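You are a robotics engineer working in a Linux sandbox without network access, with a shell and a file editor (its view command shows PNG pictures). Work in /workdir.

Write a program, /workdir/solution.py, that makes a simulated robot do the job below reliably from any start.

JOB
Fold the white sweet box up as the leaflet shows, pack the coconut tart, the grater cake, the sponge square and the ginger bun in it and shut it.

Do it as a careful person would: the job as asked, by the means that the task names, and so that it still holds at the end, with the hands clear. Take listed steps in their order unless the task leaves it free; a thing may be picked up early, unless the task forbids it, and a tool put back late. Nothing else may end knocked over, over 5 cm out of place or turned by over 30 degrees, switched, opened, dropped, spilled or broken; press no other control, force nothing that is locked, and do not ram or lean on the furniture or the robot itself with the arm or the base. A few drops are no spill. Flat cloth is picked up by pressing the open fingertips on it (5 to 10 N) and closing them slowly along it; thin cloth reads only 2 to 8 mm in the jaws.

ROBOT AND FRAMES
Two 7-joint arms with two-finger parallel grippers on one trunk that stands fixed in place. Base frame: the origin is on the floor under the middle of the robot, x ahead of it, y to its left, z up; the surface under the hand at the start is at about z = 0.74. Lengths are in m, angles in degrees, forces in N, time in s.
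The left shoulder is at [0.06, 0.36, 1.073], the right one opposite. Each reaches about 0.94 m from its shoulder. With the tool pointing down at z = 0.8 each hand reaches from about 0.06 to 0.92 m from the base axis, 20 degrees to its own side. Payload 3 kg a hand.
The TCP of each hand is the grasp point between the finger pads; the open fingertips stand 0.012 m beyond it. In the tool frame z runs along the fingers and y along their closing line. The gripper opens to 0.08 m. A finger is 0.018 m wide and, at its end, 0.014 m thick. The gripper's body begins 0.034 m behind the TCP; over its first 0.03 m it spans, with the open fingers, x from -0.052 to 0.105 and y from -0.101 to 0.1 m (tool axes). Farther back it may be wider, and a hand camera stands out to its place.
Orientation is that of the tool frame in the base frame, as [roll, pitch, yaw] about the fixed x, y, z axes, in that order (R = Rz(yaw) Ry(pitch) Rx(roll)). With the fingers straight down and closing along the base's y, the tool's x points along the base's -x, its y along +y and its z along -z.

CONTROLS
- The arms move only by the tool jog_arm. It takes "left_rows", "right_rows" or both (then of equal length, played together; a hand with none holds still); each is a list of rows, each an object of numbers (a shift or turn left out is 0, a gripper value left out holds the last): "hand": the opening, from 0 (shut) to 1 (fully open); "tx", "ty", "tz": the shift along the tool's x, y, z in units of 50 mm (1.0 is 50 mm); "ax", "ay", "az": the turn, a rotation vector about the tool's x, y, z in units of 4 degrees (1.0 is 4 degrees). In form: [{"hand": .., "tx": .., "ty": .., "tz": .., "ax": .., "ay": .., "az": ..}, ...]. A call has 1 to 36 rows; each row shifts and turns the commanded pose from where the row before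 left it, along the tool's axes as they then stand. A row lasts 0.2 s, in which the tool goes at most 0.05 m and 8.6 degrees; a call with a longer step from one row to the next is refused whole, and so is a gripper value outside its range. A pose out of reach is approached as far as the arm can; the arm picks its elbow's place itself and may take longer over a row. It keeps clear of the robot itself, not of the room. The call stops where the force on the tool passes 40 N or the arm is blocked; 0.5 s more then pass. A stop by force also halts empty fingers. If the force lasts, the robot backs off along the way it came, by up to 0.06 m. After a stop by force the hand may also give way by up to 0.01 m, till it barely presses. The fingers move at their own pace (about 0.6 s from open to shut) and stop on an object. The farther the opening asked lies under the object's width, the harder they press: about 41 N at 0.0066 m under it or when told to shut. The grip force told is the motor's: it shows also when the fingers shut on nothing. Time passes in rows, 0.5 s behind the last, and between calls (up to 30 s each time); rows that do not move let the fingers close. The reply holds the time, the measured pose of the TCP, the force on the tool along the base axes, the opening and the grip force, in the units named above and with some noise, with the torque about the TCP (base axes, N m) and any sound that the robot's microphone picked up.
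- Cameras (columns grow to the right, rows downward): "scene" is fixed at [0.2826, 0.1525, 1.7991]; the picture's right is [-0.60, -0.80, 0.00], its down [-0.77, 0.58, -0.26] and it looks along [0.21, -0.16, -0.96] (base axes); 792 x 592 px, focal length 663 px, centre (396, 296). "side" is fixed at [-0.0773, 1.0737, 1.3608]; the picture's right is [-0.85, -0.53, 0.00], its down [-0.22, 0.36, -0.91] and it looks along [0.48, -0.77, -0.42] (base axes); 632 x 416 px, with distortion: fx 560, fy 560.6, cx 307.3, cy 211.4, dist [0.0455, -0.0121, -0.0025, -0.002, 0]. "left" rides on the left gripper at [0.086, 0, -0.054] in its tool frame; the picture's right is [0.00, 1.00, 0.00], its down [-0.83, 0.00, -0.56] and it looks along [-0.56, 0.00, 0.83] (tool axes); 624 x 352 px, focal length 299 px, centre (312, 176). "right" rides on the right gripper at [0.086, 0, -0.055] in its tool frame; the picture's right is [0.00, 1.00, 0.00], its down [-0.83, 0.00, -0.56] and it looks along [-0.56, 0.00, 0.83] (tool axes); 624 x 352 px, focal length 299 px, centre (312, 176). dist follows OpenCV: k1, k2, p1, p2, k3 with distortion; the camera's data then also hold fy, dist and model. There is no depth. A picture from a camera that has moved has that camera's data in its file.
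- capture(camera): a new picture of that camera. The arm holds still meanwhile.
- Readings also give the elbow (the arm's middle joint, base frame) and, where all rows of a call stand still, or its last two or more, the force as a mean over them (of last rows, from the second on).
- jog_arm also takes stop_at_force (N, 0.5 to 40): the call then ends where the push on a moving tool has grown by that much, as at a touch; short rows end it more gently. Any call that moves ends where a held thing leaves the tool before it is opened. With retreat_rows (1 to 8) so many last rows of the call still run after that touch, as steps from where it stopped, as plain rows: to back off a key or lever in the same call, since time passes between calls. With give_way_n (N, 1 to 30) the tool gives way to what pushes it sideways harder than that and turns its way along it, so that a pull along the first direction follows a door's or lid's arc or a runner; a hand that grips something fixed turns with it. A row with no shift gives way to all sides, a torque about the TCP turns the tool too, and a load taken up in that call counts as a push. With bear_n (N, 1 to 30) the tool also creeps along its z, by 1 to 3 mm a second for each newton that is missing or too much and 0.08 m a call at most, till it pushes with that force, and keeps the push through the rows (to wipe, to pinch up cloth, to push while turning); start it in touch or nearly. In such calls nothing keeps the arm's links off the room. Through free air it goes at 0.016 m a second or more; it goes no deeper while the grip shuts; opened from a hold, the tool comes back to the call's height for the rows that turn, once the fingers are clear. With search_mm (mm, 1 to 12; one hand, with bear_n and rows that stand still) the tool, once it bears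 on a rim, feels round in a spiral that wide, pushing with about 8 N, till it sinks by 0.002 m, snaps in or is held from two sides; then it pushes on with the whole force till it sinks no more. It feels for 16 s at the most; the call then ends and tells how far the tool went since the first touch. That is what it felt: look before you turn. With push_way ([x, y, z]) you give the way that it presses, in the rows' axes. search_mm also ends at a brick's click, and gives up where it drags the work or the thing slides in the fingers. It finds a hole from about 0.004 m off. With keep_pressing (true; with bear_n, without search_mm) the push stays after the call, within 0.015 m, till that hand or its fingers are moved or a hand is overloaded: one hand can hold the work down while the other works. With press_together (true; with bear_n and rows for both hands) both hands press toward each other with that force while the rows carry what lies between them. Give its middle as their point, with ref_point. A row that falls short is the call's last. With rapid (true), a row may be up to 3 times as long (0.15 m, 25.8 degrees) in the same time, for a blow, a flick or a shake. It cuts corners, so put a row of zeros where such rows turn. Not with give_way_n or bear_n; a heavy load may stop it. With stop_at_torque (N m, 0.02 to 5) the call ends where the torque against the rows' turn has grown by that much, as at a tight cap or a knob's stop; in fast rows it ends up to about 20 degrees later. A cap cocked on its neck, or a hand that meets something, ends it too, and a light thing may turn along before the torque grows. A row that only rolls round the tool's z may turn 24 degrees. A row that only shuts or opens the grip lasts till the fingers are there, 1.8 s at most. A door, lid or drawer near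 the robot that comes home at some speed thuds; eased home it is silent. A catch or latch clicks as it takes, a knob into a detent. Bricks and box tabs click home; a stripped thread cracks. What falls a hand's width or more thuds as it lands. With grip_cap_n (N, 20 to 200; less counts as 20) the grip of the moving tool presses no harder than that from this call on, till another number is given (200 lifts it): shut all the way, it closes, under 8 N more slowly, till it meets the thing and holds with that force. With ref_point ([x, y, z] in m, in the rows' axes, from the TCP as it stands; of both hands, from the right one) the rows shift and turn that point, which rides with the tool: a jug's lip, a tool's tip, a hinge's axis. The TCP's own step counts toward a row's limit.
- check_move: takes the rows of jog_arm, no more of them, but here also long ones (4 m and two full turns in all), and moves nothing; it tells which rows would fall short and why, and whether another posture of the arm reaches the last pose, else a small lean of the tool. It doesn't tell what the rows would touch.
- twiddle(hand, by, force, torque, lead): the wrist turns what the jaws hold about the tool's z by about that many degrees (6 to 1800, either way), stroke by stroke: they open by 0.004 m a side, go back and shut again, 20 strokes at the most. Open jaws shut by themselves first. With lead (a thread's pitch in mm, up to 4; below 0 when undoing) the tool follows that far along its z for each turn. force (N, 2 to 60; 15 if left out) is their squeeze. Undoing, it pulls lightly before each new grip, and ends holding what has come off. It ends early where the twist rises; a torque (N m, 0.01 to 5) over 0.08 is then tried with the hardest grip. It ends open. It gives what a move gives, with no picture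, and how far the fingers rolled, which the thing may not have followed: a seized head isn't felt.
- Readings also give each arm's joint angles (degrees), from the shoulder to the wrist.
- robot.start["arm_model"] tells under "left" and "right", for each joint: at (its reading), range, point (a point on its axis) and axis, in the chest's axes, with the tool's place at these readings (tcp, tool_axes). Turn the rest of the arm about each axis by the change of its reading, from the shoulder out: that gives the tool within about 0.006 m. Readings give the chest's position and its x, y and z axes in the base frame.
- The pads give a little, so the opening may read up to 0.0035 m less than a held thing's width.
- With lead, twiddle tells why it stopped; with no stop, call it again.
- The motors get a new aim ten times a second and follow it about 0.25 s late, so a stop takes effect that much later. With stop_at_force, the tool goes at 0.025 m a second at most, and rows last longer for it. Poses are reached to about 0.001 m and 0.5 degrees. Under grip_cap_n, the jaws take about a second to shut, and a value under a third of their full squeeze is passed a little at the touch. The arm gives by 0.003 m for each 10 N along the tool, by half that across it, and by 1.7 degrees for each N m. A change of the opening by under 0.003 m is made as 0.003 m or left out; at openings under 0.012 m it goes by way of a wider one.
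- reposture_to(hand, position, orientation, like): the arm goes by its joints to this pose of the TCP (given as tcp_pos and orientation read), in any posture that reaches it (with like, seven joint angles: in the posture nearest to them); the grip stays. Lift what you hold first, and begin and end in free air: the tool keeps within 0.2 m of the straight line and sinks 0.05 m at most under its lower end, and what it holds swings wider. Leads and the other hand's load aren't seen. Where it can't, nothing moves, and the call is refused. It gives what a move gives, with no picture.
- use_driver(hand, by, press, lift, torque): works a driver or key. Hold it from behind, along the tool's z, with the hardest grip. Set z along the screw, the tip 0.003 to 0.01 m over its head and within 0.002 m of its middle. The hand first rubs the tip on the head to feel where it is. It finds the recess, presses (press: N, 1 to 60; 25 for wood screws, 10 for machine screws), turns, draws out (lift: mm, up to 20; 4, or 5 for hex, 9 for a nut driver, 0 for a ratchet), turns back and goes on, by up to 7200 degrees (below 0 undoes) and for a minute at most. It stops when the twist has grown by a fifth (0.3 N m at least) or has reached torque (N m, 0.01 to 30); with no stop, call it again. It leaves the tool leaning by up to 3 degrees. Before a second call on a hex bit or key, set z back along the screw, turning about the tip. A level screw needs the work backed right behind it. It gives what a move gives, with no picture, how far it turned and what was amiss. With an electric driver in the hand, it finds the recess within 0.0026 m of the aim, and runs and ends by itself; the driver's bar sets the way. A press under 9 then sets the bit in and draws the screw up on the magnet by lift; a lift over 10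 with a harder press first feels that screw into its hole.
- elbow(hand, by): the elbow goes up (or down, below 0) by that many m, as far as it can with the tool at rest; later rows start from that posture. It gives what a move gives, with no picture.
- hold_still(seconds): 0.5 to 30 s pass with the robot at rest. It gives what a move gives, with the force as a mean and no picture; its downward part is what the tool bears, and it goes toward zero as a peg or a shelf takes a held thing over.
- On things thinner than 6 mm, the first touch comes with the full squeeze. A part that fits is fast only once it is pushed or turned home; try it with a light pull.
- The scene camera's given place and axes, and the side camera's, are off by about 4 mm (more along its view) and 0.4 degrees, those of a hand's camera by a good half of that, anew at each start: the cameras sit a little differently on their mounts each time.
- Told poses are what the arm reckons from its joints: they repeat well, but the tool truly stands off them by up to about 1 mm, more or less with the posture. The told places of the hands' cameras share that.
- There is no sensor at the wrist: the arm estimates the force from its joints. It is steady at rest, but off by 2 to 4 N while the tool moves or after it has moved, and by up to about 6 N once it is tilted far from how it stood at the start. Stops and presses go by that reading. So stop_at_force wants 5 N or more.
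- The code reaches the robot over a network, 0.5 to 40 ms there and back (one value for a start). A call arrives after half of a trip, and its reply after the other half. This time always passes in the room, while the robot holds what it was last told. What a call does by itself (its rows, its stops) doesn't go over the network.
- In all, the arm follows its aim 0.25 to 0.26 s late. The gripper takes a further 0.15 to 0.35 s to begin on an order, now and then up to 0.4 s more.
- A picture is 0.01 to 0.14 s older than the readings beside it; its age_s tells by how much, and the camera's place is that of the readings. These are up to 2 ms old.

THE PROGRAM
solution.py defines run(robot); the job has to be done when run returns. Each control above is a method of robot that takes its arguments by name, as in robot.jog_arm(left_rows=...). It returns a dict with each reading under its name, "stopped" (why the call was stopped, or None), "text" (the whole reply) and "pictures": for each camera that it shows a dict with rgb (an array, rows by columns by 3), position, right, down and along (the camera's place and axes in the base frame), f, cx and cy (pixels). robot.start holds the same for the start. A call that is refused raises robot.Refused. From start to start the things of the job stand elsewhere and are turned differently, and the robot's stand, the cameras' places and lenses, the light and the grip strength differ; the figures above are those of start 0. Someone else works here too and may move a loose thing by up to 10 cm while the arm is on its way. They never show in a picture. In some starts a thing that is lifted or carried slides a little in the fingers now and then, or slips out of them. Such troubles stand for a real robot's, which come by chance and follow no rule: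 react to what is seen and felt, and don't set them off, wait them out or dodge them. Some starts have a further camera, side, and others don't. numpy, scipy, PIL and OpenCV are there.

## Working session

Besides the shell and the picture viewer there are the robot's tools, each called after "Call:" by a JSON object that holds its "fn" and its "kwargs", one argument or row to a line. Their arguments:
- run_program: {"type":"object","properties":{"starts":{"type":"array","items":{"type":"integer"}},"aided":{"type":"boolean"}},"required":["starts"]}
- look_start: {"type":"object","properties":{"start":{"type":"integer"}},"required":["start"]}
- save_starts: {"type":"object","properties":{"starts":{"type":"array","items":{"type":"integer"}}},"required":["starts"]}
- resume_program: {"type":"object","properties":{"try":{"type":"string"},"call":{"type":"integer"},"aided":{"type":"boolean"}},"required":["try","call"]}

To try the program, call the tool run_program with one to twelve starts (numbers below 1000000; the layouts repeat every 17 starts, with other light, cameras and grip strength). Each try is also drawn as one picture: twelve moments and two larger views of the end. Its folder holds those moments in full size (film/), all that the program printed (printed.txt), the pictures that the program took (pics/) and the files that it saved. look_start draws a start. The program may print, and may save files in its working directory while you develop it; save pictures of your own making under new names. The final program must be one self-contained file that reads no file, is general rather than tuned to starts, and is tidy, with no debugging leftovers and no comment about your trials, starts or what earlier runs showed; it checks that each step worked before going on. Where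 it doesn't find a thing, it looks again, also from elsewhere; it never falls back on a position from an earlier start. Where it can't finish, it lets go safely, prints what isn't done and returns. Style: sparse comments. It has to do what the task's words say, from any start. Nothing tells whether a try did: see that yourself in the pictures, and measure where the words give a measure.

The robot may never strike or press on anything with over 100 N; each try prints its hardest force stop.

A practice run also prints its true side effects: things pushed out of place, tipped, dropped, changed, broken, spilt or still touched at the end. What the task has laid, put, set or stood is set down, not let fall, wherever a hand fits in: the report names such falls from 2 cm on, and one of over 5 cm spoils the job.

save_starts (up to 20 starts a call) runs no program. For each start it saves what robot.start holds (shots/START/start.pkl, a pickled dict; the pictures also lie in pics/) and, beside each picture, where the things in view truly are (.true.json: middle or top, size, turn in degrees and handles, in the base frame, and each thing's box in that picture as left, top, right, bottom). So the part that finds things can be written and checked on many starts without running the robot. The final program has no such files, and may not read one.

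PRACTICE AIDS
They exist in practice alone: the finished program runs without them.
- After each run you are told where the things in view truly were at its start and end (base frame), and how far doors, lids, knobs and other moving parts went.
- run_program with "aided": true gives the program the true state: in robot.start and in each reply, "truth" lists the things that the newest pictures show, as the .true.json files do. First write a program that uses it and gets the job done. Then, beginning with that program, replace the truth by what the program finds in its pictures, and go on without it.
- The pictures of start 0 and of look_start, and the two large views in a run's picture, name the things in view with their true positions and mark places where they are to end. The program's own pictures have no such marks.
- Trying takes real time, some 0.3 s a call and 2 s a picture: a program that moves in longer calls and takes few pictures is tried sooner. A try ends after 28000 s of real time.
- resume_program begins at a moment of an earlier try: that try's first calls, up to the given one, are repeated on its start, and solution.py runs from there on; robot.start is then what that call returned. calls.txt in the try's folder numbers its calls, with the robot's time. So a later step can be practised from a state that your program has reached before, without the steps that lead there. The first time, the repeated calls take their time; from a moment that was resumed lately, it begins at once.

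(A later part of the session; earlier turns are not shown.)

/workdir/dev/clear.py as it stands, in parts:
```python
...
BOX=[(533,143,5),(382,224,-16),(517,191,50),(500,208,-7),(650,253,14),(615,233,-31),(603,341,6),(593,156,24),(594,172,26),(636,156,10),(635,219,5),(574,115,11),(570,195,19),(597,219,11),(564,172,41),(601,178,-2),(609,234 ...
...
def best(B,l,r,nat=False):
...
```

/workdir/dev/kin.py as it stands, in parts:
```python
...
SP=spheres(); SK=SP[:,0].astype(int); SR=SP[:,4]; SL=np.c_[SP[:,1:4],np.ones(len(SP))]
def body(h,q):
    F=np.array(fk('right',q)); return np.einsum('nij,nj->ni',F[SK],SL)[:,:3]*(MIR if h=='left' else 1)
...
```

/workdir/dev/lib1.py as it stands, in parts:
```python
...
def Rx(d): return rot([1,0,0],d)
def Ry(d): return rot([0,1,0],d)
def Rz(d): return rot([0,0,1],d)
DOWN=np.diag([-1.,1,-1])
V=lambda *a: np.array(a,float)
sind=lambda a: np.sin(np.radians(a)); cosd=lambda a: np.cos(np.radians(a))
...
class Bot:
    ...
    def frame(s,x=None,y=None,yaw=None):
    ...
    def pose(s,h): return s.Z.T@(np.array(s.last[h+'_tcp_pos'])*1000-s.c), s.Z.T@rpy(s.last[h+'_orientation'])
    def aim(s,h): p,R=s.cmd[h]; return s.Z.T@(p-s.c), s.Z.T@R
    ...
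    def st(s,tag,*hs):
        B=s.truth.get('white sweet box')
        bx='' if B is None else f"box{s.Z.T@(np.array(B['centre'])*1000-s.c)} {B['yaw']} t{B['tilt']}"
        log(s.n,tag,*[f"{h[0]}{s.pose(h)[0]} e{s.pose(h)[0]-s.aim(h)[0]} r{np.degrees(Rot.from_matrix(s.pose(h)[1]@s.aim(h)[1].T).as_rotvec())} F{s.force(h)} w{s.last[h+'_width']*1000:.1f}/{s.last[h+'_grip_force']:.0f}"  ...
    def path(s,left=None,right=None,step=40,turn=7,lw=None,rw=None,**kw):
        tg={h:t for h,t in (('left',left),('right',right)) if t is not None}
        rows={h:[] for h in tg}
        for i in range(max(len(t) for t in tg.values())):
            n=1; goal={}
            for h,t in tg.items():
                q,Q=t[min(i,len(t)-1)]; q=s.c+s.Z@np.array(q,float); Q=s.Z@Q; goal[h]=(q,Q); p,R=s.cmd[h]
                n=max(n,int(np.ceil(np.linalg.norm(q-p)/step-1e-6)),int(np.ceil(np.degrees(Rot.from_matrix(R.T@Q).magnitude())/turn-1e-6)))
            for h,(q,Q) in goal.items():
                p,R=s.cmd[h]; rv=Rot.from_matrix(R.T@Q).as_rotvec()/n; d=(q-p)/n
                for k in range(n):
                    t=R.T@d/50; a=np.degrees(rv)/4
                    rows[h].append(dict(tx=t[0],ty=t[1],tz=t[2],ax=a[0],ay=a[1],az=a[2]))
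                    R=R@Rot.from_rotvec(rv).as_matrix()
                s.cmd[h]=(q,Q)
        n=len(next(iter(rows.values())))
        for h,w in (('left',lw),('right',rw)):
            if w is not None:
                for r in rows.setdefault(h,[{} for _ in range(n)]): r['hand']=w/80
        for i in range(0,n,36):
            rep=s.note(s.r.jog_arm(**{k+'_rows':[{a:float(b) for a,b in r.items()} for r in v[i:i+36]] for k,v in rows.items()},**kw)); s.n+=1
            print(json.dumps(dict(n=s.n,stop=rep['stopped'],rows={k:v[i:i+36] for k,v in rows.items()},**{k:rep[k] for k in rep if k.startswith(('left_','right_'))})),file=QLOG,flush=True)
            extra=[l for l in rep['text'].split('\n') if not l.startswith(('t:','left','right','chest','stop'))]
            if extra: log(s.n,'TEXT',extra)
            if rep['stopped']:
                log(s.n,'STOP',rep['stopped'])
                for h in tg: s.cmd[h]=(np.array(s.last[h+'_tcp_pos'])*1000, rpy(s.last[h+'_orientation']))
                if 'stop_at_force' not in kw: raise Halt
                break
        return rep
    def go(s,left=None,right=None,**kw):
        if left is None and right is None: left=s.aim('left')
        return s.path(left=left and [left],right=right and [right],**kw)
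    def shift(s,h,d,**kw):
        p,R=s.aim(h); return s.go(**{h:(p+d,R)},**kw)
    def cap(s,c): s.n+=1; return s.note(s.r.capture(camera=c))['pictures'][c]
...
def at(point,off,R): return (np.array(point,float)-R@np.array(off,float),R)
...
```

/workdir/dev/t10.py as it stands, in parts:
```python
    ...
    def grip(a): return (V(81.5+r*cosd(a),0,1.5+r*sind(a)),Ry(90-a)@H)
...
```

View /workdir/runs/025_start3/film.png

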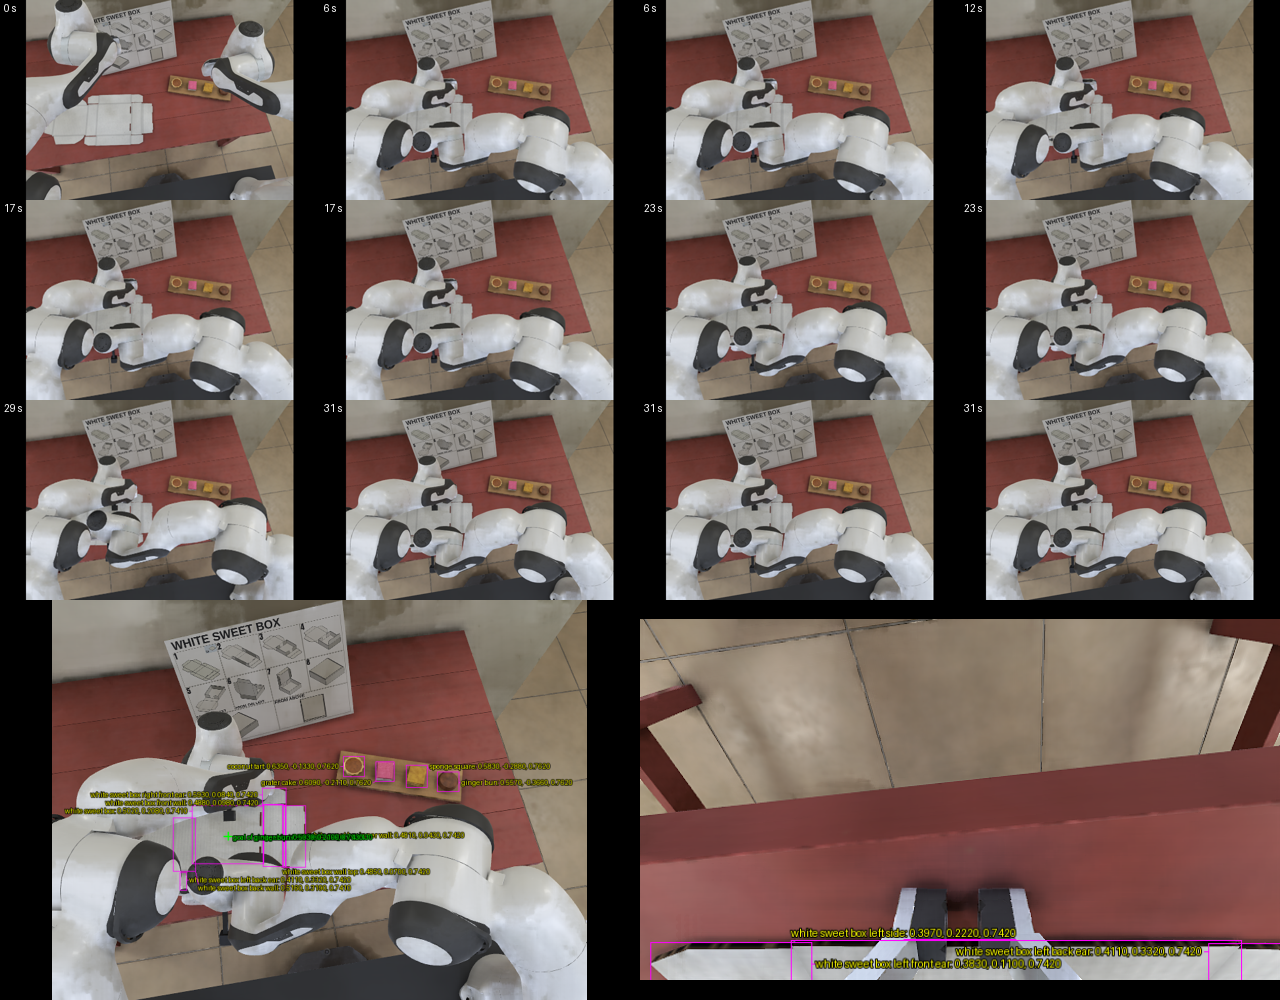

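```bash
cd /workdir; cat > /tmp/s3.py <<'E'
import sys; sys.path.insert(0,'/workdir/dev')
from clear import *
T=lambda yaw,lean=0: Rz(yaw)@Ry(lean)@DOWN
H=T(-90)
def show(n,l,r):
    print(n.ljust(16),' '.join(f'{best(B,l,r):4.0f}' for B in BOX))
    print('   nat'.ljust(16),' '.join(f'{best(B,l,r,1):4.0f}' for B in BOX))
pad=lambda u,v,z,lean=3.7,w=45: at((u,v,z),(0,w/2,12),Ry(lean)@H)
r1=at((-100,-30,3),(8,0,12),T(0,-20))
show('tilt0',pad(130,-20,0),r1); show('tilt36',pad(90,-20,124),r1)
r2=at((-50,-35,3),(8,0,12),T(45,-25))
show('far0',pad(130,10,0),r2); show('far30',pad(123,10,24),r2)
show('far136 H',pad(54,25,28,25,30),r2)
for y in (0,-45,-135,180): show(f'far136 {y}',at((63,25,28),(0,0,12),Ry(28)@T(y)),r2)
l3=at((25,25,3),(0,0,12),T(180))
for y in (0,45): show(f'near14 {y}',l3,at((-137,-40,3),(0,0,12),Ry(-15)@T(y))); show(f'near136 {y}',l3,at((-63,-40,28),(0,0,12),Ry(-28)@T(y)))
E
python3 /tmp/s3.py
```

```text
tilt0              68   68   68   68   64  -99  -99   68   68   65   61   68   68   68   68   63   62
   nat             68   55   68   60   41  -99  -99   68   68   38   38   66   68   57   68   47   61
tilt36             77   77   77   77   77  -99  -99   77   77   77   77   77   77   77   77   77   77
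   nat             77   70   77   77   77  -99  -99   77   77   77   77   77   77   77   77   77   77
far0               37   37   37   37   37   37  -99   37   37   37   37   37   37   37   37   37   37
   nat             36   -7    7   35   36   34  -99   37   37   36   37   37   37   36   19   36   34
far30              31   31   31   31   31   31  -99   31   31   31   31   31   31   31   31   31   31
   nat             31   -5   -2   31   31   31  -99   31   31   31   31   31   31   31   11   31   31
far136 H           30   30   30   30   30   30  -99   30   30   30   30   30   30   30   30   30   30
   nat             30   26   30   30   30   30  -99   30   30   30   30   30   30   30   30   30   30
far136 0           46   46   46   46   46   46  -99   46   46   46   46   46   46   46   46   46   46
   nat             46   46   46   46   46   46  -99   46   46   46   46   46   46   46   46   46   46
far136 -45         46   46   46   46   46   46  -99   46   46   46   46   46   46   46   46   46   46
   nat             46   46   46   46   46   46  -99   46   46   46   46   46   46   46   46   46   46
far136 -135        73   73   73   73   73   60  -99   73   73   73   73   73   73   73   73   73   73
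   nat             73   50   68   73   73   60  -99   73   73   73   73   73   73   73   73   73   65
far136 180         69   69   69   69   69   60  -99   69   69   69   69   69   69   69   69   69   69
   nat             69   50   65   69   69   60  -99   69   69   69   69   69   69   69   69   69   62
near14 0           69   39   80   40   39  -99   39   79   79   54   39   69   69   54   80   39   39
   nat              6   10   54   13    7  -99   18   15   16    7   10    7    8    6   39    9   34
near136 0          33   16   34   16   16  -99  -99   34   34   26   16   33   33   26   34   16    5
   nat            -23  -11  -55  -16  -23  -99  -99  -11  -11  -23  -21  -19  -19  -23   12  -21    2
near14 45          69   37   78   39   39  -99   32   78   78   54   39   69   69   54   78   39   32
   nat              6    2   54   15    7  -99   18   16   16    7   10    7    8    7   39    9   25
near136 45         27   16   27   16   16  -99  -99   27   27   27   16   27   27   27   27   16  -14
   nat            -23  -23   27  -19  -23  -99  -99  -11  -11  -23  -21  -19  -19  -23   16  -21  -17
```

```bash
cd /workdir; cat > /tmp/s3.py <<'E'
import sys; sys.path.insert(0,'/workdir/dev')
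from clear import *
T=lambda yaw,lean=0: Rz(yaw)@Ry(lean)@DOWN
H=T(-90)
def show(n,l,r):
    print(n.ljust(16),' '.join(f'{best(B,l,r):4.0f}' for B in BOX))
    print('   nat'.ljust(16),' '.join(f'{best(B,l,r,1):4.0f}' for B in BOX))
l3=at((25,25,3),(0,0,12),T(180))
for y,ln in ((45,25),(45,35),(60,35)):
  show(f'near14 {y,ln}',l3,at((-137,-40,5),(0,0,12),T(y,-25))); show(f'near136 {y,ln}',l3,at((-63,-40,28),(0,0,12),T(y,-ln)))
print('left pushes near')
for n,r in (('a',at((20,-105,3),(0,0,12),T(180))),('b',at((0,-165,3),(8,0,12),T(90,-12))),('c',at((10,-90,3),(0,0,12),Rx(8)@Ry(8)@T(0)))):
  show(n+' 14',at((-137,-50,3),(0,0,12),T(0,-10)),r); show(n+' 136',at((-63,-50,28),(0,0,12),T(0,-25)),r)
E
python3 /tmp/s3.py
```

```text
near14 (45, 25)    91   87   91   87   87   62   73   91   91   91   87   91   91   91   91   87   62
   nat             44   -4    6   25   44   44   42    0    0   44   41   51   51   44    1   41   50
near136 (45, 25)   29   29   29   29   29   -9   29   29   29   29   29   29   29   29   29   29    7
   nat             -6  -26  -18  -23   -6   -9  -23  -26  -25   -6  -16  -27    2   -6  -28  -16  -19
near14 (45, 35)    91   87   91   87   87   62   73   91   91   91   87   91   91   91   91   87   62
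   nat             44   -4    6   25   44   44   42    0    0   44   41   51   51   44    1   41   50
near136 (45, 35)   40   40   40   40   40   18   40   40   40   40   40   40   40   40   40   40   33
   nat             22    6   17    7   18   11    7   40  -27  -47   12   33   33   22    2   12   10
near14 (60, 35)    69   69   69   69   69   45   69   69   69   69   69   69   69   69   69   69   50
   nat             41  -11   11   34   41   43   34   -2   -2   24   35   50   12   41    4   35   40
near136 (60, 35)   21   21   21   21   21   17   21   21   21   21   21   21   21   21   21   21   21
   nat             21    4   21    9   -3    6    9  -14  -13  -31   -5   21  -27  -16   14   17    3
left pushes near
a 14               31  -99  -15   65  -99   65  -99  -26  -39  -14  -99    3  -14  -99  -99   31   64
   nat            -19  -99  -30   16  -99   48  -99  -36  -41  -25  -99  -20  -24  -99  -99  -12  -57
a 136              16  -99  -20   24  -99   24  -99  -40  -46  -37  -99  -15  -37  -99  -99   16   24
   nat            -43  -99  -42   -0  -99   24  -99  -45  -49  -41  -99  -40  -40  -99  -99  -28   16
b 14               32  -99   -4   32  -99   32  -99   30   22   32   32   32   32   32    1   32   32
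   nat             13  -99  -13   30  -99   32  -99   13   10   14   20   13   13   14   -2   19  -51
b 136              -2  -99  -10   -2  -99   -2  -99   -2   -2   -2   -2   -2   -2   -2   -4   -2   -2
   nat            -31  -99  -19   -2  -99   -2  -99   -2   -2   -2   -2   -3   -3  -54   -9  -10   -2
c 14               25  -99  -99   25  -99   25  -99  -10  -99  -99  -99   25    6  -99  -99   25   25
   nat              8  -99  -99   18  -99   25  -99  -10  -99  -99  -99   11   -2  -99  -99    8  -40
c 136             -19  -99  -99  -19  -99  -19  -99  -19  -99  -99  -99  -19  -19  -99  -99  -19  -19
   nat            -19  -99  -99  -19  -99  -19  -99  -19  -99  -99  -99  -19  -19  -99  -99  -19  -19
```

```bash
cd /workdir; cat > /tmp/s3.py <<'E'
import sys; sys.path.insert(0,'/workdir/dev')
from clear import *
T=lambda yaw,lean=0: Rz(yaw)@Ry(lean)@DOWN
H=T(-90)
def show(n,l,r):
    print(n.ljust(16),' '.join(f'{best(B,l,r):4.0f}' for B in BOX))
    print('   nat'.ljust(16),' '.join(f'{best(B,l,r,1):4.0f}' for B in BOX))
pad=lambda u,v,z,lean=3.7,w=45: at((u,v,z),(0,w/2,12),Ry(lean)@H)
Q=T(45,-35)
r1=at((-100,-35,3),(0,0,12),Q)
show('tilt0',pad(130,0,0),r1); show('tilt36',pad(90,0,124),r1)
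for n,l in (('a',at((100,10,3),(0,0,12),T(0,15))),('b',at((100,10,3),(0,0,12),T(45,20)))):
  show(n+'tiltR0',l,at((-137,-35,5),(0,0,12),Q));show(n+'tiltR36',l,at((-97,-35,118),(0,0,12),Q)); show(n+'near136',l,at((-63,-35,28),(0,0,12),Q))
r=at((-95,-35,3),(0,0,12),Q)
show('far14',at((137,0,3),(0,0,12),T(0,12)),r); show('far136',at((63,0,28),(0,0,12),T(0,25)),r)
E
python3 /tmp/s3.py
```

```text
tilt0             -99   99   99   99   99   99  -99   99   99   99   99   99   99   99   99   99   99
   nat            -99   99   57   99   99   82  -99   99   99   99   99   99   99   99   50   99   81
tilt36            -99  109  109  109  109  109  -99  109  109  109  109  109  109  109  109  109  109
   nat            -99  109   57  109  109  109  -99  109  109  109  109  109  109  109   57  109  109
atiltR0           -99  141  141  141  141  138  141  141  141  141  141  -99  141  141  141  141  141
   nat            -99  141  110  141  141   91  141  141  141  141  141  -99  141  141  110  141  112
atiltR36           89  104  138   89   85   51   85   96   96   85   83   89   96   85  133   85   72
   nat             84   84   85   84   50   14   84   78   79   63   76   84   81   55   85   82   35
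anear136           73   73   73   73   73   73  -99   73   73   73   73   73   73   73   73   73   73
   nat             73   73   63   73   73   61  -99   73   61   36   73   73   53   73   63   73   73
btiltR0           -99  146  146  146  146  133  146  146  146  146  146  -99  146  146  146  146  146
   nat            -99  146  129  146  146   92  146  146  146  146  146  -99  146  146  123  146  129
btiltR36          118  125  128  121  105   44  113  114  114  105  105  113  114  113  128  111   92
   nat            113  114  105  118   69   -4  106  100   88   85   94  105  105   83  100  111   35
bnear136           82   82   82   82   82   82  -99   82   82   82   82   82   82   82   82   82   82
   nat             82   82   81   82   82   82  -99   82   77   61   82   82   82   82   75   82   82
far14             -99  129  129  129  -99  112  -99  129  129  -99  -99  129  129  129  129  129  129
   nat            -99  129  102  129  -99   75  -99  129  129  -99  -99  129  129  129  102  129  101
far136            -99   86   86   86   86   86  -99   86   86   86   86   86   86   86   86   86   86
   nat            -99   86   86   86   86   86  -99   86   86   86   86   86   86   86   86   86   86
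```

```bash
cd /workdir; python3 - <<'E'
s=open('dev/lib1.py').read()
s=s.replace("""            extra=[l for l in rep['text'].split('\\n') if not l.startswith(('t:','left','right','chest','stop'))]""","""            extra=[l for l in rep['text'].split('\\n') if not l.startswith(('t:','left_','right_','chest','stopped'))]""")
s+='''
from scipy.spatial import ConvexHull
def finger(w=0): return np.array([(sx*x,sy*(w/2+y),z) for x,y,z in ((9,14,12),(9.5,15,-6),(10.5,26,-34)) for sx in (1,-1) for sy in (1,-1)])
def lean_on(out,along,pts,low,R,w=0):
    """TCP such that the fingers, lowest point at height low, touch the outline pts (d,z) coming from +out"""
    P=finger(w)@R.T; z=low-P[:,2].min(); Q=np.c_[P@out,P[:,2]+z]; eq=ConvexHull(Q).equations; eq=eq[eq[:,0]<-1e-6]
    pts=np.array(pts,float); pts=pts[pts[:,1]>=low-1e-6]
    left=(-(eq[:,2]+np.outer(pts[:,1],eq[:,1]))/eq[:,0]).max(1)
    return (out*(pts[:,0]-left).max()+along+V(0,0,z),R)
def face(a,h=81.5,L=48.5,z0=1.5):
    r=np.linspace(0,L,200); return np.c_[h+r*cosd(a)+1.5*sind(a),z0+r*sind(a)-1.5*cosd(a)]
'''
open('dev/lib1.py','w').write(s)
E
cat > dev/t16.py <<'E'
H=T(-90); Q=T(45,-35)
def foot(u,v,z,R,w=0):
    P=finger(w)[:4]@R.T; return (V(u,v,z-P[:,2].min())-R[:,2]*12*V(1,1,0),R)
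def up(pose,dz,du=0): return (pose[0]+V(du,0,dz),pose[1])
def press(b,h,u,v,R,D=7,w=0):
    p=foot(u,v,3,R,w); b.go(**{h:up(p,70)},**{h[0]+'w':w}); b.go(**{h:up(p,5)}); b.go(**{h:up(p,-D)},step=3); b.st('hold',h)
def over(b,h,s,v,R,top=135):
    o=V(s,0,0); al=V(0,v,0)
    f=lambda a: lean_on(o,al,face(a),max(2,1.5+38*sind(a)-1.5*cosd(a)-6*max(0,cosd(a))),R(a))
    b.go(**{h:up(f(14),0,s*6)})
    b.path(**{h:[f(a) for a in (14,22,30,38,45)]},step=6); b.st('45','left','right')
    b.path(**{h:[f(a) for a in (55,65,75,90,100,110,120,128,top)]},step=8); b.st('top','left','right')
    b.path(**{h:[f(a) for a in (120,105,90,80)]+[up(f(80),5,s*8),up(f(80),50,s*15)]},step=15); b.st('rel'); b.frame()
def main(b):
    b.frame(500.2,208,-7.3)
    b.go(left=(V(135,50,200),T(-45)))
    pad=lambda u,z: at((u,0,z),(0,22.5,12),Ry(3.7)@H)
    b.go(left=pad(138,60),lw=45); b.go(left=pad(135,6))
    press(b,'right',-100,-35,Q)
    b.go(left=pad(135,0.2),step=3)
    def e(a,sq): return pad((211.5-sq)*cosd(a)-81.5+1.5*sind(a),0.2+(211.5-sq)*sind(a))
    b.go(left=e(0,5),step=2); b.st('sq','left','right')
    b.path(left=[e(a,5) for a in (2,5,9)],step=6); b.st('9','left','right')
    b.path(left=[e(a,4) for a in (15,22,29,37)],step=10); b.st('top','left','right'); b.cap('side')
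    b.path(left=[e(a,3) for a in (29,22,15,8,3)]+[e(1,-8)],step=20); b.st('down','left','right')
    b.go(left=pad(138,70),right=up(b.aim('right'),70)); b.st('rel'); b.frame()
    press(b,'left',100,10,T(0,15),w=60)
    def g(t,sq):
        u,z=210.4-sq,10.3; p=(u*cosd(t)-z*sind(t)-81.5,1.5+u*sind(t)+z*cosd(t))
        return lean_on(V(-1,0,0),V(0,-35,0),[p],p[1]-9.5,Q)
    b.go(right=up(g(0,-8),50)); b.go(right=g(0,-6),step=15)
    b.go(right=g(0,4),step=3); b.st('sq','left','right')
    b.path(right=[g(a,6) for a in (2,5,9)],step=6); b.st('9','left','right')
    b.path(right=[g(a,6) for a in (15,22,29,37)],step=10); b.st('top','left','right'); b.cap('side')
    b.path(right=[g(a,4) for a in (29,22,15,8,3)]+[g(0,-6)],step=20); b.st('down','left','right'); b.frame()
    over(b,'right',-1,-35,lambda a:Q)
    b.shift('left',V(0,0,70)); b.frame()
    p=lean_on(V(-1,0,0),V(0,-35,0),face(90),2,Q); b.go(right=up(p,60,-6)); b.go(right=up(p,0,-3)); b.go(right=p)
    b.go(left=(V(150,0,80),T(0,12)),lw=0)
    over(b,'left',1,-15,lambda a:T(0,np.interp(a,(20,90),(12,25))))
    b.shift('right',V(-10,0,70)); b.st('end'); b.cap('side')
E
cat dev/lib1.py dev/t16.py > solution.py
```

```text
(no output)
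```

Call:
{"fn": "run_program", "kwargs": {
  "starts": [3],
  "aided": true
}}

```text
start 3: the program ran to its end; ended at 61 s after 38 calls; force stops 0; side effects: none; picture: runs/026_start3/film.png
truly, at the start (base frame, m): white sweet box middle [0.5, 0.208, 0.741], turned -7.0 degrees; coconut tart middle [0.635, -0.133, 0.762], turned 162.0 degrees; white sweet box inside top [0.501, 0.21, 0.743], turned -7.0 degrees; grater cake middle [0.609, -0.211, 0.762], turned 166.0 degrees; sponge square middle [0.583, -0.288, 0.762], turned 157.0 degrees; ginger bun middle [0.557, -0.366, 0.762], turned 162.0 degrees; cooling board middle [0.596, -0.249, 0.746], turned 162.0 degrees; white sweet box right side middle [0.606, 0.195, 0.741], turned to 0.0 degrees (shut 90.0, open 0.0); white sweet box right back ear middle [0.62, 0.304, 0.741], turned to 0.0 degrees (shut 90.0, open 0.0); white sweet box right front ear middle [0.592, 0.083, 0.741], turned to -0.0 degrees (shut 90.0, open 0.0); leaflet middle [0.872, 0.054, 0.873], turned -83.0 degrees; white sweet box back wall middle [0.514, 0.318, 0.741], turned to -0.0 degrees (shut 90.0, open 0.0); white sweet box front wall middle [0.486, 0.098, 0.741], turned to -0.0 degrees (shut 90.0, open 0.0); white sweet box wall top middle [0.483, 0.07, 0.741], turned to -0.0 degrees (shut 90.0, open 0.0); white sweet box right lid wing middle [0.623, 0.415, 0.741], turned to 0.0 degrees (shut 90.0, open 0.0); white sweet box inner wall middle [0.48, 0.043, 0.741], turned to 0.0 degrees (shut 90.0, open 0.0)
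truly, at the end (base frame, m): white sweet box middle [0.465, 0.213, 0.741], turned -5.0 degrees; coconut tart middle [0.635, -0.133, 0.762], turned 162.0 degrees; white sweet box inside top [0.465, 0.214, 0.743], turned -5.0 degrees; grater cake middle [0.609, -0.211, 0.762], turned 166.0 degrees; sponge square middle [0.583, -0.288, 0.762], turned 157.0 degrees; ginger bun middle [0.557, -0.366, 0.762], turned 162.0 degrees; white sweet box left side middle [0.359, 0.222, 0.747], turned to 13.3 degrees (shut 90.0, open 0.0); white sweet box right side middle [0.567, 0.204, 0.754], turned to 29.4 degrees (shut 90.0, open 0.0); white sweet box left front ear middle [0.35, 0.11, 0.747], turned to 0.3 degrees (shut 90.0, open 0.0); white sweet box right front ear middle [0.557, 0.092, 0.754], turned to 0.0 degrees (shut 90.0, open 0.0); white sweet box front wall middle [0.455, 0.102, 0.742], turned to 0.7 degrees (shut 90.0, open 0.0); white sweet box wall top middle [0.453, 0.074, 0.742], turned to -0.0 degrees (shut 90.0, open 0.0); white sweet box right back ear middle [0.577, 0.314, 0.754], turned to 0.1 degrees (shut 90.0, open 0.0); white sweet box left back ear middle [0.369, 0.332, 0.747], turned to 0.2 degrees (shut 90.0, open 0.0); white sweet box inner wall middle [0.45, 0.047, 0.742], turned to -0.0 degrees (shut 90.0, open 0.0); white sweet box back wall middle [0.474, 0.324, 0.741], turned to -0.0 degrees (shut 90.0, open 0.0)
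truly, parts that move: white sweet box right side turns from 90 (shut) to 0 (open) degrees: 0 at the start, -0.1 to 60.3 on the way, 29.4 at the end; white sweet box right back ear turns from 90 (shut) to 0 (open) degrees: 0 at the start, 0 to 0.1 on the way, 0.1 at the end; white sweet box right front ear turns from 90 (shut) to 0 (open) degrees: -0 at the start, -0 to 0.1 on the way, 0 at the end; white sweet box back wall turns from 90 (shut) to 0 (open) degrees: -0 at the start, -0 to 10.4 on the way, -0 at the end; white sweet box front wall turns from 90 (shut) to 0 (open) degrees: -0 at the start, -0 to 1.3 on the way, 0.7 at the end; white sweet box wall top turns from 90 (shut) to 0 (open) degrees: -0 at the start, -0 to -0 on the way, -0 at the end; white sweet box right lid wing turns from 90 (shut) to 0 (open) degrees: 0 at the start, 0 to 0 on the way, 0 at the end; white sweet box inner wall turns from 90 (shut) to 0 (open) degrees: 0 at the start, 0 to 0 on the way, -0 at the end
```

```bash
cd /workdir; cat $(ls -d runs/* | tail -1)/log.txt | sed 's/ r\[[^]]*\] F/ F/g'
```

```text
frame 500.2 208 -7.3
1 TEXT ["left joints allow a turn about the tool's z of: [200.0, -160.0]"]
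2 TEXT ["left joints allow a turn about the tool's z of: [160.0, -230.0]"]
3 TEXT ["left joints allow a turn about the tool's z of: [160.0, -230.0]"]
4 TEXT ["right joints allow a turn about the tool's z of: [10.0, -320.0]"]
5 TEXT ["right joints allow a turn about the tool's z of: [0.0, -360.0]"]
6 TEXT ["right joints allow a turn about the tool's z of: [40.0, -360.0]"]
6 hold r[-104.2  -39.4   17.6] e[0.6 0.5 6.6] F[ 1.8  0.5 13.8] w0.0/32  box[0.8 0.1 2. ] -7.0 t0
7 TEXT ["left joints allow a turn about the tool's z of: [160.0, -230.0]"]
8 TEXT ["left joints allow a turn about the tool's z of: [160.0, -230.0]"]
8 sq l[106.5   0.2  14.8] e[3.2 0.2 1.2] F[10.3  2.6  0.5] w45.9/4 r[-105.5  -39.2   17.8] e[-0.6  0.6  6.8] F[ 0.9  0.9 13.6] w0.0/32  box[-1.3  0.8  2. ] -7.0 t0
9 TEXT ["left joints allow a turn about the tool's z of: [160.0, -230.0]"]
9 9 l[103.5   0.3  47. ] e[2.5 0.3 1.1] F[ 9.8  1.8 -1.8] w45.9/4 r[-106.   -39.2   17.8] e[-1.1  0.7  6.8] F[ 0.1  0.8 13.2] w0.0/32 RS=2.5 BW=2.6 LS=8.3 box[-2.3  0.7 13. ] -7.0 t8
10 TEXT ["left joints allow a turn about the tool's z of: [170.0, -200.0]"]
10 top l[ 65.3  -0.3 139.5] e[ 1.8 -0.3  1. ] F[ 8.1 -1.9  2.4] w45.5/3 r[-106.1  -39.3   17.8] e[-1.2  0.6  6.8] F[-0.2  0.9 13.6] w0.0/32 RS=6.7 BW=10.4 LS=34.1 box[-16.3  -0.1  48. ] -7.0 t35
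12 TEXT ["left joints allow a turn about the tool's z of: [160.0, -230.0]"]
12 down l[115.5   0.1  17.8] e[-0.8  0.1  0.3] F[ 1.3 -1.   1.6] w44.9/0 r[-105.8  -39.2   17.6] e[-0.9  0.7  6.6] F[ 0.8  0.1 14.3] w0.0/33 FW=1.1 LS=1.4 box[-1.3  0.8  3. ] -7.0 t1
13 TEXT ["left joints allow a turn about the tool's z of: [160.0, -230.0]", "right joints allow a turn about the tool's z of: [10.0, -320.0]"]
13 rel LS=9.2 box[-1.2 -0.2  2. ] -7.0 t0
frame 499.0 208.0 -6.77
14 TEXT ["left joints allow a turn about the tool's z of: [250.0, -140.0]"]
15 TEXT ["left joints allow a turn about the tool's z of: [250.0, -140.0]"]
16 TEXT ["left joints allow a turn about the tool's z of: [250.0, -140.0]"]
16 hold l[103.5   9.9  16.5] e[ 0.4 -0.1  6.6] F[-6.2  1.9 17.4] w60.1/0 LS=9.2 box[0. 0. 1.] -7.0 t0
17 TEXT ["right joints allow a turn about the tool's z of: [0.0, -330.0]"]
18 TEXT ["right joints allow a turn about the tool's z of: [30.0, -360.0]"]
19 TEXT ["right joints allow a turn about the tool's z of: [30.0, -360.0]"]
19 sq l[104.4   9.7  16.5] e[ 1.3 -0.3  6.6] F[-3.4  1.2 16.2] w60.1/0 r[-145.5  -35.6   17.9] e[-1.5 -0.6  0.6] F[-3.9  1.7  0.1] w0.0/32 LS=9.8 box[ 1.1 -0.9  1. ] -7.0 t0
20 TEXT ["right joints allow a turn about the tool's z of: [30.0, -360.0]"]
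20 9 l[104.8   9.6  16.5] e[ 1.7 -0.4  6.6] F[-2.1  1.  15.5] w60.1/0 r[-138.3  -35.6   49. ] e[-0.4 -0.6 -0.1] F[ 2.4  1.2 -0.7] w0.0/33 LS=13.3 box[ 1.1 -0.9  1. ] -7.0 t0
21 TEXT ["right joints allow a turn about the tool's z of: [20.0, -300.0]"]
21 top l[104.8   9.6  16.5] e[ 1.7 -0.4  6.6] F[-1.8  1.1 15.1] w60.1/0 r[-95.2 -35.3 138.3] e[-0.5 -0.3  0.1] F[ 2.2  2.1 -0.8] w0.0/32 LS=13.2 box[ 1.1 -0.9  1. ] -7.0 t0
23 TEXT ["right joints allow a turn about the tool's z of: [30.0, -360.0]"]
23 down l[104.8   9.6  16.5] e[ 1.7 -0.4  6.6] F[-1.9  0.7 15.3] w60.1/0 r[-153.9  -35.3   17.4] e[ 0.1 -0.3  0.1] F[3.9 1.8 2.8] w0.0/33 LS=13.2 box[ 1.1 -0.9  1. ] -7.0 t0
frame 500.0 207.0 -6.9
24 TEXT ["right joints allow a turn about the tool's z of: [30.0, -360.0]"]
25 TEXT ["right joints allow a turn about the tool's z of: [30.0, -360.0]"]
25 45 l[103.8  10.7  16.5] e[ 1.8 -0.4  6.6] F[-2.2  1.1 15.6] w60.1/0 r[-136.4  -35.3   38.6] e[ 0.1 -0.3  0.5] F[-1.9  2.  -0.6] w0.0/32 LS=13.2 box[0. 0. 1.] -7.0 t0
26 TEXT ["right joints allow a turn about the tool's z of: [40.0, -360.0]"]
26 top l[103.8  10.7  16.5] e[ 1.8 -0.4  6.6] F[-2.3  1.  16.2] w60.1/0 r[-65.4 -35.2  45.3] e[-0.1 -0.2  0.9] F[ 1.4  2.7 -0.3] w0.0/32 LS=13.2 box[1.  0.1 1. ] -7.0 t0
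27 TEXT ["right joints allow a turn about the tool's z of: [10.0, -310.0]"]
27 rel LS=13.2 box[1.  0.1 1. ] -7.0 t0
frame 501.0 207.0 -6.9
28 TEXT ["left joints allow a turn about the tool's z of: [250.0, -140.0]"]
frame 500.0 207.0 -6.77
29 TEXT ["right joints allow a turn about the tool's z of: [10.0, -320.0]"]
30 TEXT ["right joints allow a turn about the tool's z of: [40.0, -360.0]"]
31 TEXT ["right joints allow a turn about the tool's z of: [40.0, -360.0]"]
32 TEXT ["left joints allow a turn about the tool's z of: [250.0, -140.0]"]
33 TEXT ["left joints allow a turn about the tool's z of: [250.0, -140.0]"]
34 TEXT ["left joints allow a turn about the tool's z of: [250.0, -140.0]"]
34 45 l[128.8 -14.7  38.2] e[1.6 0.3 1.1] F[ 4.9 -0.3  1.4] w0.0/34 r[-103.9  -35.    18.2] e[-1.   0.   1.2] F[-0.4  2.3  0.3] w0.0/33 BW=3.0 FW=1.1 LS=11.1 box[-7.3  2.2 17. ] -6.0 t11
35 TEXT ["left joints allow a turn about the tool's z of: [250.0, -140.0]"]
35 top l[ 62.  -15.2  45.1] e[ 0.9 -0.2  1. ] F[ 5.9  0.4 -0.8] w0.0/34 r[-105.3  -34.6   20. ] e[-2.3  0.4  3. ] F[-4.2  1.4  7.1] w0.0/33 RS=60.3 BW=2.0 FW=1.3 LS=13.4 box[-38.4   1.5  13. ] -5.0 t8
36 TEXT ["left joints allow a turn about the tool's z of: [250.0, -140.0]"]
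36 rel RS=29.4 LS=13.3 box[-35.5   1.8   1. ] -5.0 t0
frame 465.0 213.0 -4.96
37 TEXT ["right joints allow a turn about the tool's z of: [10.0, -320.0]"]
37 end RS=29.4 LS=13.3 box[0. 0. 1.] -5.0 t0
```

```bash
cd /workdir; python3 - <<'E'
s=open('dev/lib1.py').read()
s=s.replace("""if not l.startswith(('t:','left_','right_','chest','stopped'))]""","""if not l.startswith(('t:','left_','right_','chest','stopped','left joints','right joints'))]""")
s=s.replace("""def lean_on(out,along,pts,low,R,w=0):""","""def lean_on(out,along,pts,low,R,w=0,one=False):""")
s=s.replace("""    P=finger(w)@R.T; z=low""","""    P=finger(w)
    if one: P=P[P[:,1]*(R[:,1]@out)>0]
    P=P@R.T; z=low""")
s=s.replace(""" r{np.degrees(Rot.from_matrix(s.pose(h)[1]@s.aim(h)[1].T).as_rotvec())} F""",""" F""")
s+='''
def foot(u,v,z,R,w=0):
    P=finger(w)[:4]@R.T; return (V(u,v,z-P[:,2].min())-R[:,2]*12*V(1,1,0),R)
def up(pose,dz,du=0,dv=0): return (pose[0]+V(du,dv,dz),pose[1])
def press(b,h,u,v,R,D=7,w=0,z=3):
    p=foot(u,v,z,R,w); b.go(**{h:up(p,70)},**{h[0]+'w':w}); b.go(**{h:up(p,5)}); b.go(**{h:up(p,-D)},step=3); b.st('hold',h)
H=T(-90)
'''
open('dev/lib1.py','w').write(s)
E
cat > dev/t16.py <<'E'
Q=T(225,35)
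def over(b,h,s,v,phi,top=135):
    o=V(s,0,0); al=V(0,v,0)
    R=lambda a: Ry(s*np.interp(a,(45,100),(3,22)))@Rx(phi)@H
    f=lambda a: lean_on(o,al,face(a),max(1.5,1.5+38*sind(a)-1.5*cosd(a)-5*max(0,cosd(a))),R(a),55,True)
    b.go(**{h:up(f(12),60,s*6)},**{h[0]+'w':55}); b.go(**{h:up(f(12),6,s*6)}); b.go(**{h:up(f(12),0,s*5)},step=3)
    b.path(**{h:[up(f(a),0,-s*2) for a in (14,22,30,38,45)]},step=5); b.st('45','left','right')
    b.path(**{h:[up(f(a),0,-s) for a in (55,65,75,90,100,110,120,128,top)]},step=8); b.st('top','left','right')
    b.path(**{h:[f(a) for a in (120,105,90,80)]+[up(f(80),5,s*8)]},step=15); b.st('rel')
def main(b):
    b.frame(500.2,208,-7.3)
    b.go(left=(V(135,50,200),T(-45)),right=(V(-50,-300,200),T(110)))
    pad=lambda u,z: at((u,0,z),(0,22.5,12),Ry(3.7)@H)
    b.go(left=pad(138,60),lw=45); b.go(left=pad(135,6))
    press(b,'right',-100,-35,Q)
    b.go(left=pad(135,0.2),step=3)
    def e(a,sq): return pad((211.5-sq)*cosd(a)-81.5+1.5*sind(a),0.2+(211.5-sq)*sind(a))
    b.go(left=e(0,5),step=2); b.st('sq','left','right')
    b.path(left=[e(a,5) for a in (2,5,9)],step=6)
    b.path(left=[e(a,4) for a in (15,22,29,35,41)],step=10); b.st('top','left','right')
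    b.path(left=[e(a,4) for a in (29,22,15)]+[e(12,-8)],step=20); b.st('down','left','right')
    b.shift('right',V(0,0,20),step=4); b.go(left=pad(138,70),right=up(b.aim('right'),50)); b.st('rel'); b.frame()
    press(b,'left',100,0,T(0,15),w=60)
    over(b,'right',-1,-35,25)
    G=Rx(25)@H
    def g(t): return (V(81.5-163*cosd(t),-35,1.5+163*sind(t)+30),G)
    b.go(right=g(0),rw=40); b.grip('right',0); b.st('pinch','right')
    b.path(right=[g(t) for t in (8,16,24,32,42)],step=10); b.st('top','left','right'); b.cap('side')
    b.path(right=[g(t) for t in (32,24,16)],step=20); b.shift('left',V(0,0,30),step=6); b.path(right=[g(t) for t in (8,0)],step=10); b.grip('right',40); b.st('rel','right')
    b.go(left=up(b.aim('left'),50),right=up(b.aim('right'),50)); b.frame()
    p=lean_on(V(-1,0,0),V(0,-35,0),face(90),2,Q); b.go(right=up(p,60,-6),rw=0); b.go(right=up(p,0,-3)); b.go(right=p)
    over(b,'left',1,-25,0)
    b.go(left=up(b.aim('left'),60),right=up(b.aim('right'),70,-10)); b.st('end'); b.cap('side')
E
cat dev/lib1.py dev/t16.py > solution.py
```

```text
(no output)
```

Call:
{"fn": "run_program", "kwargs": {
  "starts": [3],
  "aided": true
}}

```text
start 3: the program ran to its end; ended at 51 s after 30 calls; force stops 1, the hardest at 50 N; side effects: sweet box left side is still touched; picture: runs/027_start3/film.png
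truly, at the start (base frame, m): white sweet box middle [0.5, 0.208, 0.741], turned -7.0 degrees; coconut tart middle [0.635, -0.133, 0.762], turned 162.0 degrees; white sweet box inside top [0.501, 0.21, 0.743], turned -7.0 degrees; grater cake middle [0.609, -0.211, 0.762], turned 166.0 degrees; sponge square middle [0.583, -0.288, 0.762], turned 157.0 degrees; ginger bun middle [0.557, -0.366, 0.762], turned 162.0 degrees; cooling board middle [0.596, -0.249, 0.746], turned 162.0 degrees; white sweet box right side middle [0.606, 0.195, 0.741], turned to 0.0 degrees (shut 90.0, open 0.0); white sweet box right back ear middle [0.62, 0.304, 0.741], turned to 0.0 degrees (shut 90.0, open 0.0); white sweet box right front ear middle [0.592, 0.083, 0.741], turned to -0.0 degrees (shut 90.0, open 0.0); leaflet middle [0.872, 0.054, 0.873], turned -83.0 degrees; white sweet box back wall middle [0.514, 0.318, 0.741], turned to -0.0 degrees (shut 90.0, open 0.0); white sweet box front wall middle [0.486, 0.098, 0.741], turned to -0.0 degrees (shut 90.0, open 0.0); white sweet box wall top middle [0.483, 0.07, 0.741], turned to -0.0 degrees (shut 90.0, open 0.0); white sweet box right lid wing middle [0.623, 0.415, 0.741], turned to 0.0 degrees (shut 90.0, open 0.0); white sweet box inner wall middle [0.48, 0.043, 0.741], turned to 0.0 degrees (shut 90.0, open 0.0)
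truly, at the end (base frame, m): white sweet box middle [0.498, 0.209, 0.742], turned -7.0 degrees; coconut tart middle [0.635, -0.133, 0.762], turned 162.0 degrees; white sweet box inside top [0.499, 0.21, 0.744], turned -7.0 degrees; grater cake middle [0.609, -0.211, 0.762], turned 166.0 degrees; sponge square middle [0.583, -0.288, 0.762], turned 157.0 degrees; ginger bun middle [0.557, -0.366, 0.762], turned 162.0 degrees; white sweet box right side middle [0.604, 0.195, 0.743], turned to -0.0 degrees (shut 90.0, open 0.0); white sweet box left side middle [0.393, 0.222, 0.741], turned to 0.6 degrees (shut 90.0, open 0.0); white sweet box left front ear middle [0.379, 0.11, 0.742], turned to 1.2 degrees (shut 90.0, open 0.0); white sweet box right back ear middle [0.617, 0.305, 0.743], turned to 0.1 degrees (shut 90.0, open 0.0); white sweet box right front ear middle [0.59, 0.084, 0.743], turned to 0.1 degrees (shut 90.0, open 0.0); white sweet box front wall middle [0.485, 0.098, 0.742], turned to 0.2 degrees (shut 90.0, open 0.0); white sweet box left back ear middle [0.407, 0.332, 0.742], turned to 0.2 degrees (shut 90.0, open 0.0); white sweet box back wall middle [0.512, 0.319, 0.742], turned to -0.0 degrees (shut 90.0, open 0.0); white sweet box wall top middle [0.481, 0.07, 0.743], turned to -0.0 degrees (shut 90.0, open 0.0); white sweet box inner wall middle [0.478, 0.043, 0.743], turned to -0.0 degrees (shut 90.0, open 0.0)
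truly, parts that move: white sweet box right side turns from 90 (shut) to 0 (open) degrees: 0 at the start, -0.1 to 2.5 on the way, -0 at the end; white sweet box right back ear turns from 90 (shut) to 0 (open) degrees: 0 at the start, -0.2 to 0.1 on the way, 0.1 at the end; white sweet box right front ear turns from 90 (shut) to 0 (open) degrees: -0 at the start, -0.3 to 0.1 on the way, 0.1 at the end; white sweet box back wall turns from 90 (shut) to 0 (open) degrees: -0 at the start, -0 to 2.6 on the way, -0 at the end; white sweet box front wall turns from 90 (shut) to 0 (open) degrees: -0 at the start, -0 to 0.6 on the way, 0.2 at the end; white sweet box wall top turns from 90 (shut) to 0 (open) degrees: -0 at the start, -0 to -0 on the way, -0 at the end; white sweet box right lid wing turns from 90 (shut) to 0 (open) degrees: 0 at the start, 0 to 0 on the way, 0 at the end; white sweet box inner wall turns from 90 (shut) to 0 (open) degrees: 0 at the start, 0 to 0 on the way, -0 at the end
```

```bash
cd /workdir; cat $(ls -d runs/* | tail -1)/log.txt
```

```text
frame 500.2 208 -7.3
6 hold r[-104.8  -40.    17.6] e[ 0.1 -0.2  6.6] F[ 1.7 -3.  17.2] w0.0/32  box[0.8 0.1 2. ] -7.0 t0
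8 sq l[106.7   1.   15.2] e[3.4 1.  1.6] F[ 8.3  0.8 -0.4] w45.9/4 r[-105.7  -39.7   17.8] e[-0.9  0.2  6.8] F[ 0.9 -3.3 16.3] w0.0/32  box[-0.3  1.   2. ] -7.0 t0
10 top l[ 54.1   0.2 150.1] e[-0.3  0.2  0.3] F[ 2.  -1.8  0.7] w44.9/0 r[-105.9  -39.4   17.8] e[-1.   0.5  6.8] F[ 0.7 -3.5 15.9] w0.0/32  box[-0.3  1.   2. ] -7.0 t1
11 down l[111.7  -0.4  60.1] e[-0.2 -0.4  0.8] F[ 0.4 -0.1 -1.5] w44.9/0 r[-105.9  -39.4   17.8] e[-1.   0.5  6.8] F[ 0.4 -2.2 15.7] w0.0/33  box[-0.3  1.   2. ] -7.0 t1
13 rel LS=2.3 box[-0.3  1.   1. ] -7.0 t0
frame 500.0 209.0 -6.77
16 hold l[103.1  -0.5  16.5] e[-0.  -0.5  6.6] F[-5.2  2.1 16.1] w60.1/0 LS=2.3 box[0. 0. 1.] -7.0 t0
20 45 l[103.9  -0.8  16.4] e[ 0.8 -0.8  6.5] F[-4.3  2.1 15.9] w60.1/0 r[-73.8 -35.8  41.4] e[-0.4 -0.8  0.8] F[ 1.8  0.  -0.4] w55.1/0 LS=2.2 box[1.  0.1 1. ] -7.0 t0
21 TEXT ['right hand out of reach, approached as far as the arm can: row 11 (row 11: the arm would meet the other arm; short by 0.006 m and 0.0 degrees)']
21 top l[104.   -0.8  16.4] e[ 0.9 -0.8  6.5] F[-4.   1.8 15.8] w60.1/0 r[-35.7 -35.   67.4] e[-14.    0.    8.8] F[-0.4  3.8  1.5] w55.1/0 LS=2.2 box[1.  0.1 1. ] -7.0 t0
22 rel LS=2.2 box[1.  0.1 1. ] -7.0 t0
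24 pinch r[-95.9 -35.   40.8] e[-14.4   0.    9.3] F[2.9 1.2 1. ] w0.0/34 LS=2.2 box[1.  0.1 1. ] -7.0 t0
25 TEXT ['right hand out of reach, approached as far as the arm can: row 9 (row 9: the arm would meet the other arm; short by 0.007 m and 0.0 degrees)']
25 top l[104.1  -0.9  16.4] e[ 1.  -0.9  6.5] F[-3.6  1.7 15.9] w60.1/0 r[-84.2 -36.  100.5] e[-44.6  -1.  -40.1] F[ 1.1  2.1 -2.3] w0.0/34 LS=2.2 box[1.  0.1 1. ] -7.0 t0
29 TEXT ['stops so far: 1, the hardest at 50 N']
29 STOP stopped in row 6 (right hand): the force on the tool passed its limit at 50 N (the readings are from after the stop); the commanded pose is now the measured one
29 halt l[103.1   0.4  40.1] e[-0.   0.4  0.2] F[ 0.5  2.8 -0.6] w60.1/0 r[-123.5  -34.7   18.1] e[0. 0. 0.] F[1.2 0.7 2.1] w2.0/0 LF=1.2 box[-2.  -0.2  2. ] -7.0 t1
```

```bash
cd /workdir; python3 - <<'E'
import sys,json; sys.path.insert(0,'dev')
from kin import *
np.set_printoptions(suppress=True,precision=0)
for l in open('runs/027_start3/q.jsonl'):
    d=json.loads(l)
    if d['n'] in (6,10,20,21,25,26):
        ql,qr=np.array(d['left_joint angles']),np.array(d['right_joint angles'])
        A,B=body('left',ql),body('right',qr); D=np.linalg.norm(A[:,None]-B[None],axis=2)-SR[:,None]-SR[None]; i,j=np.unravel_index(D.argmin(),D.shape)
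        print(d['n'],round(D.min()),SP[i],SP[j],ql,qr)
E
```

```text
6 52 [ 4.  0. 82.  0. 50.] [ 5.  0.  0. 15. 50.] [  3.  38.  13. 116. -14.  31. -71.] [  46.   43.    9.  108. -112.   15.  -58.]
10 70 [  7.   0.  78. -58.  26.] [  7.  88.   0. -55.  20.] [ -2.  14.  19. 131.  -6.  40. -75.] [  46.   43.    9.  108. -113.   15.  -58.]
20 22 [  7.  88.   0. -55.  20.] [  7.   0.  78. -58.  26.] [ 15.  40.   1. 109.   2.  46.   7.] [  18.   50.   32.  111.  -64.    9. -167.]
21 7 [ 4.  0. 82.  0. 50.] [  7.   0.  75. -95.  32.] [ 15.  40.   1. 109.   2.  46.   7.] [  37.   42.   10.  106.  -91.    6. -136.]
25 8 [ 4.  0. 82.  0. 50.] [  7.   0.  75. -95.  32.] [ 15.  40.   1. 109.   2.  46.   7.] [   9.   45.   43.  116.  -54.   15. -175.]
```

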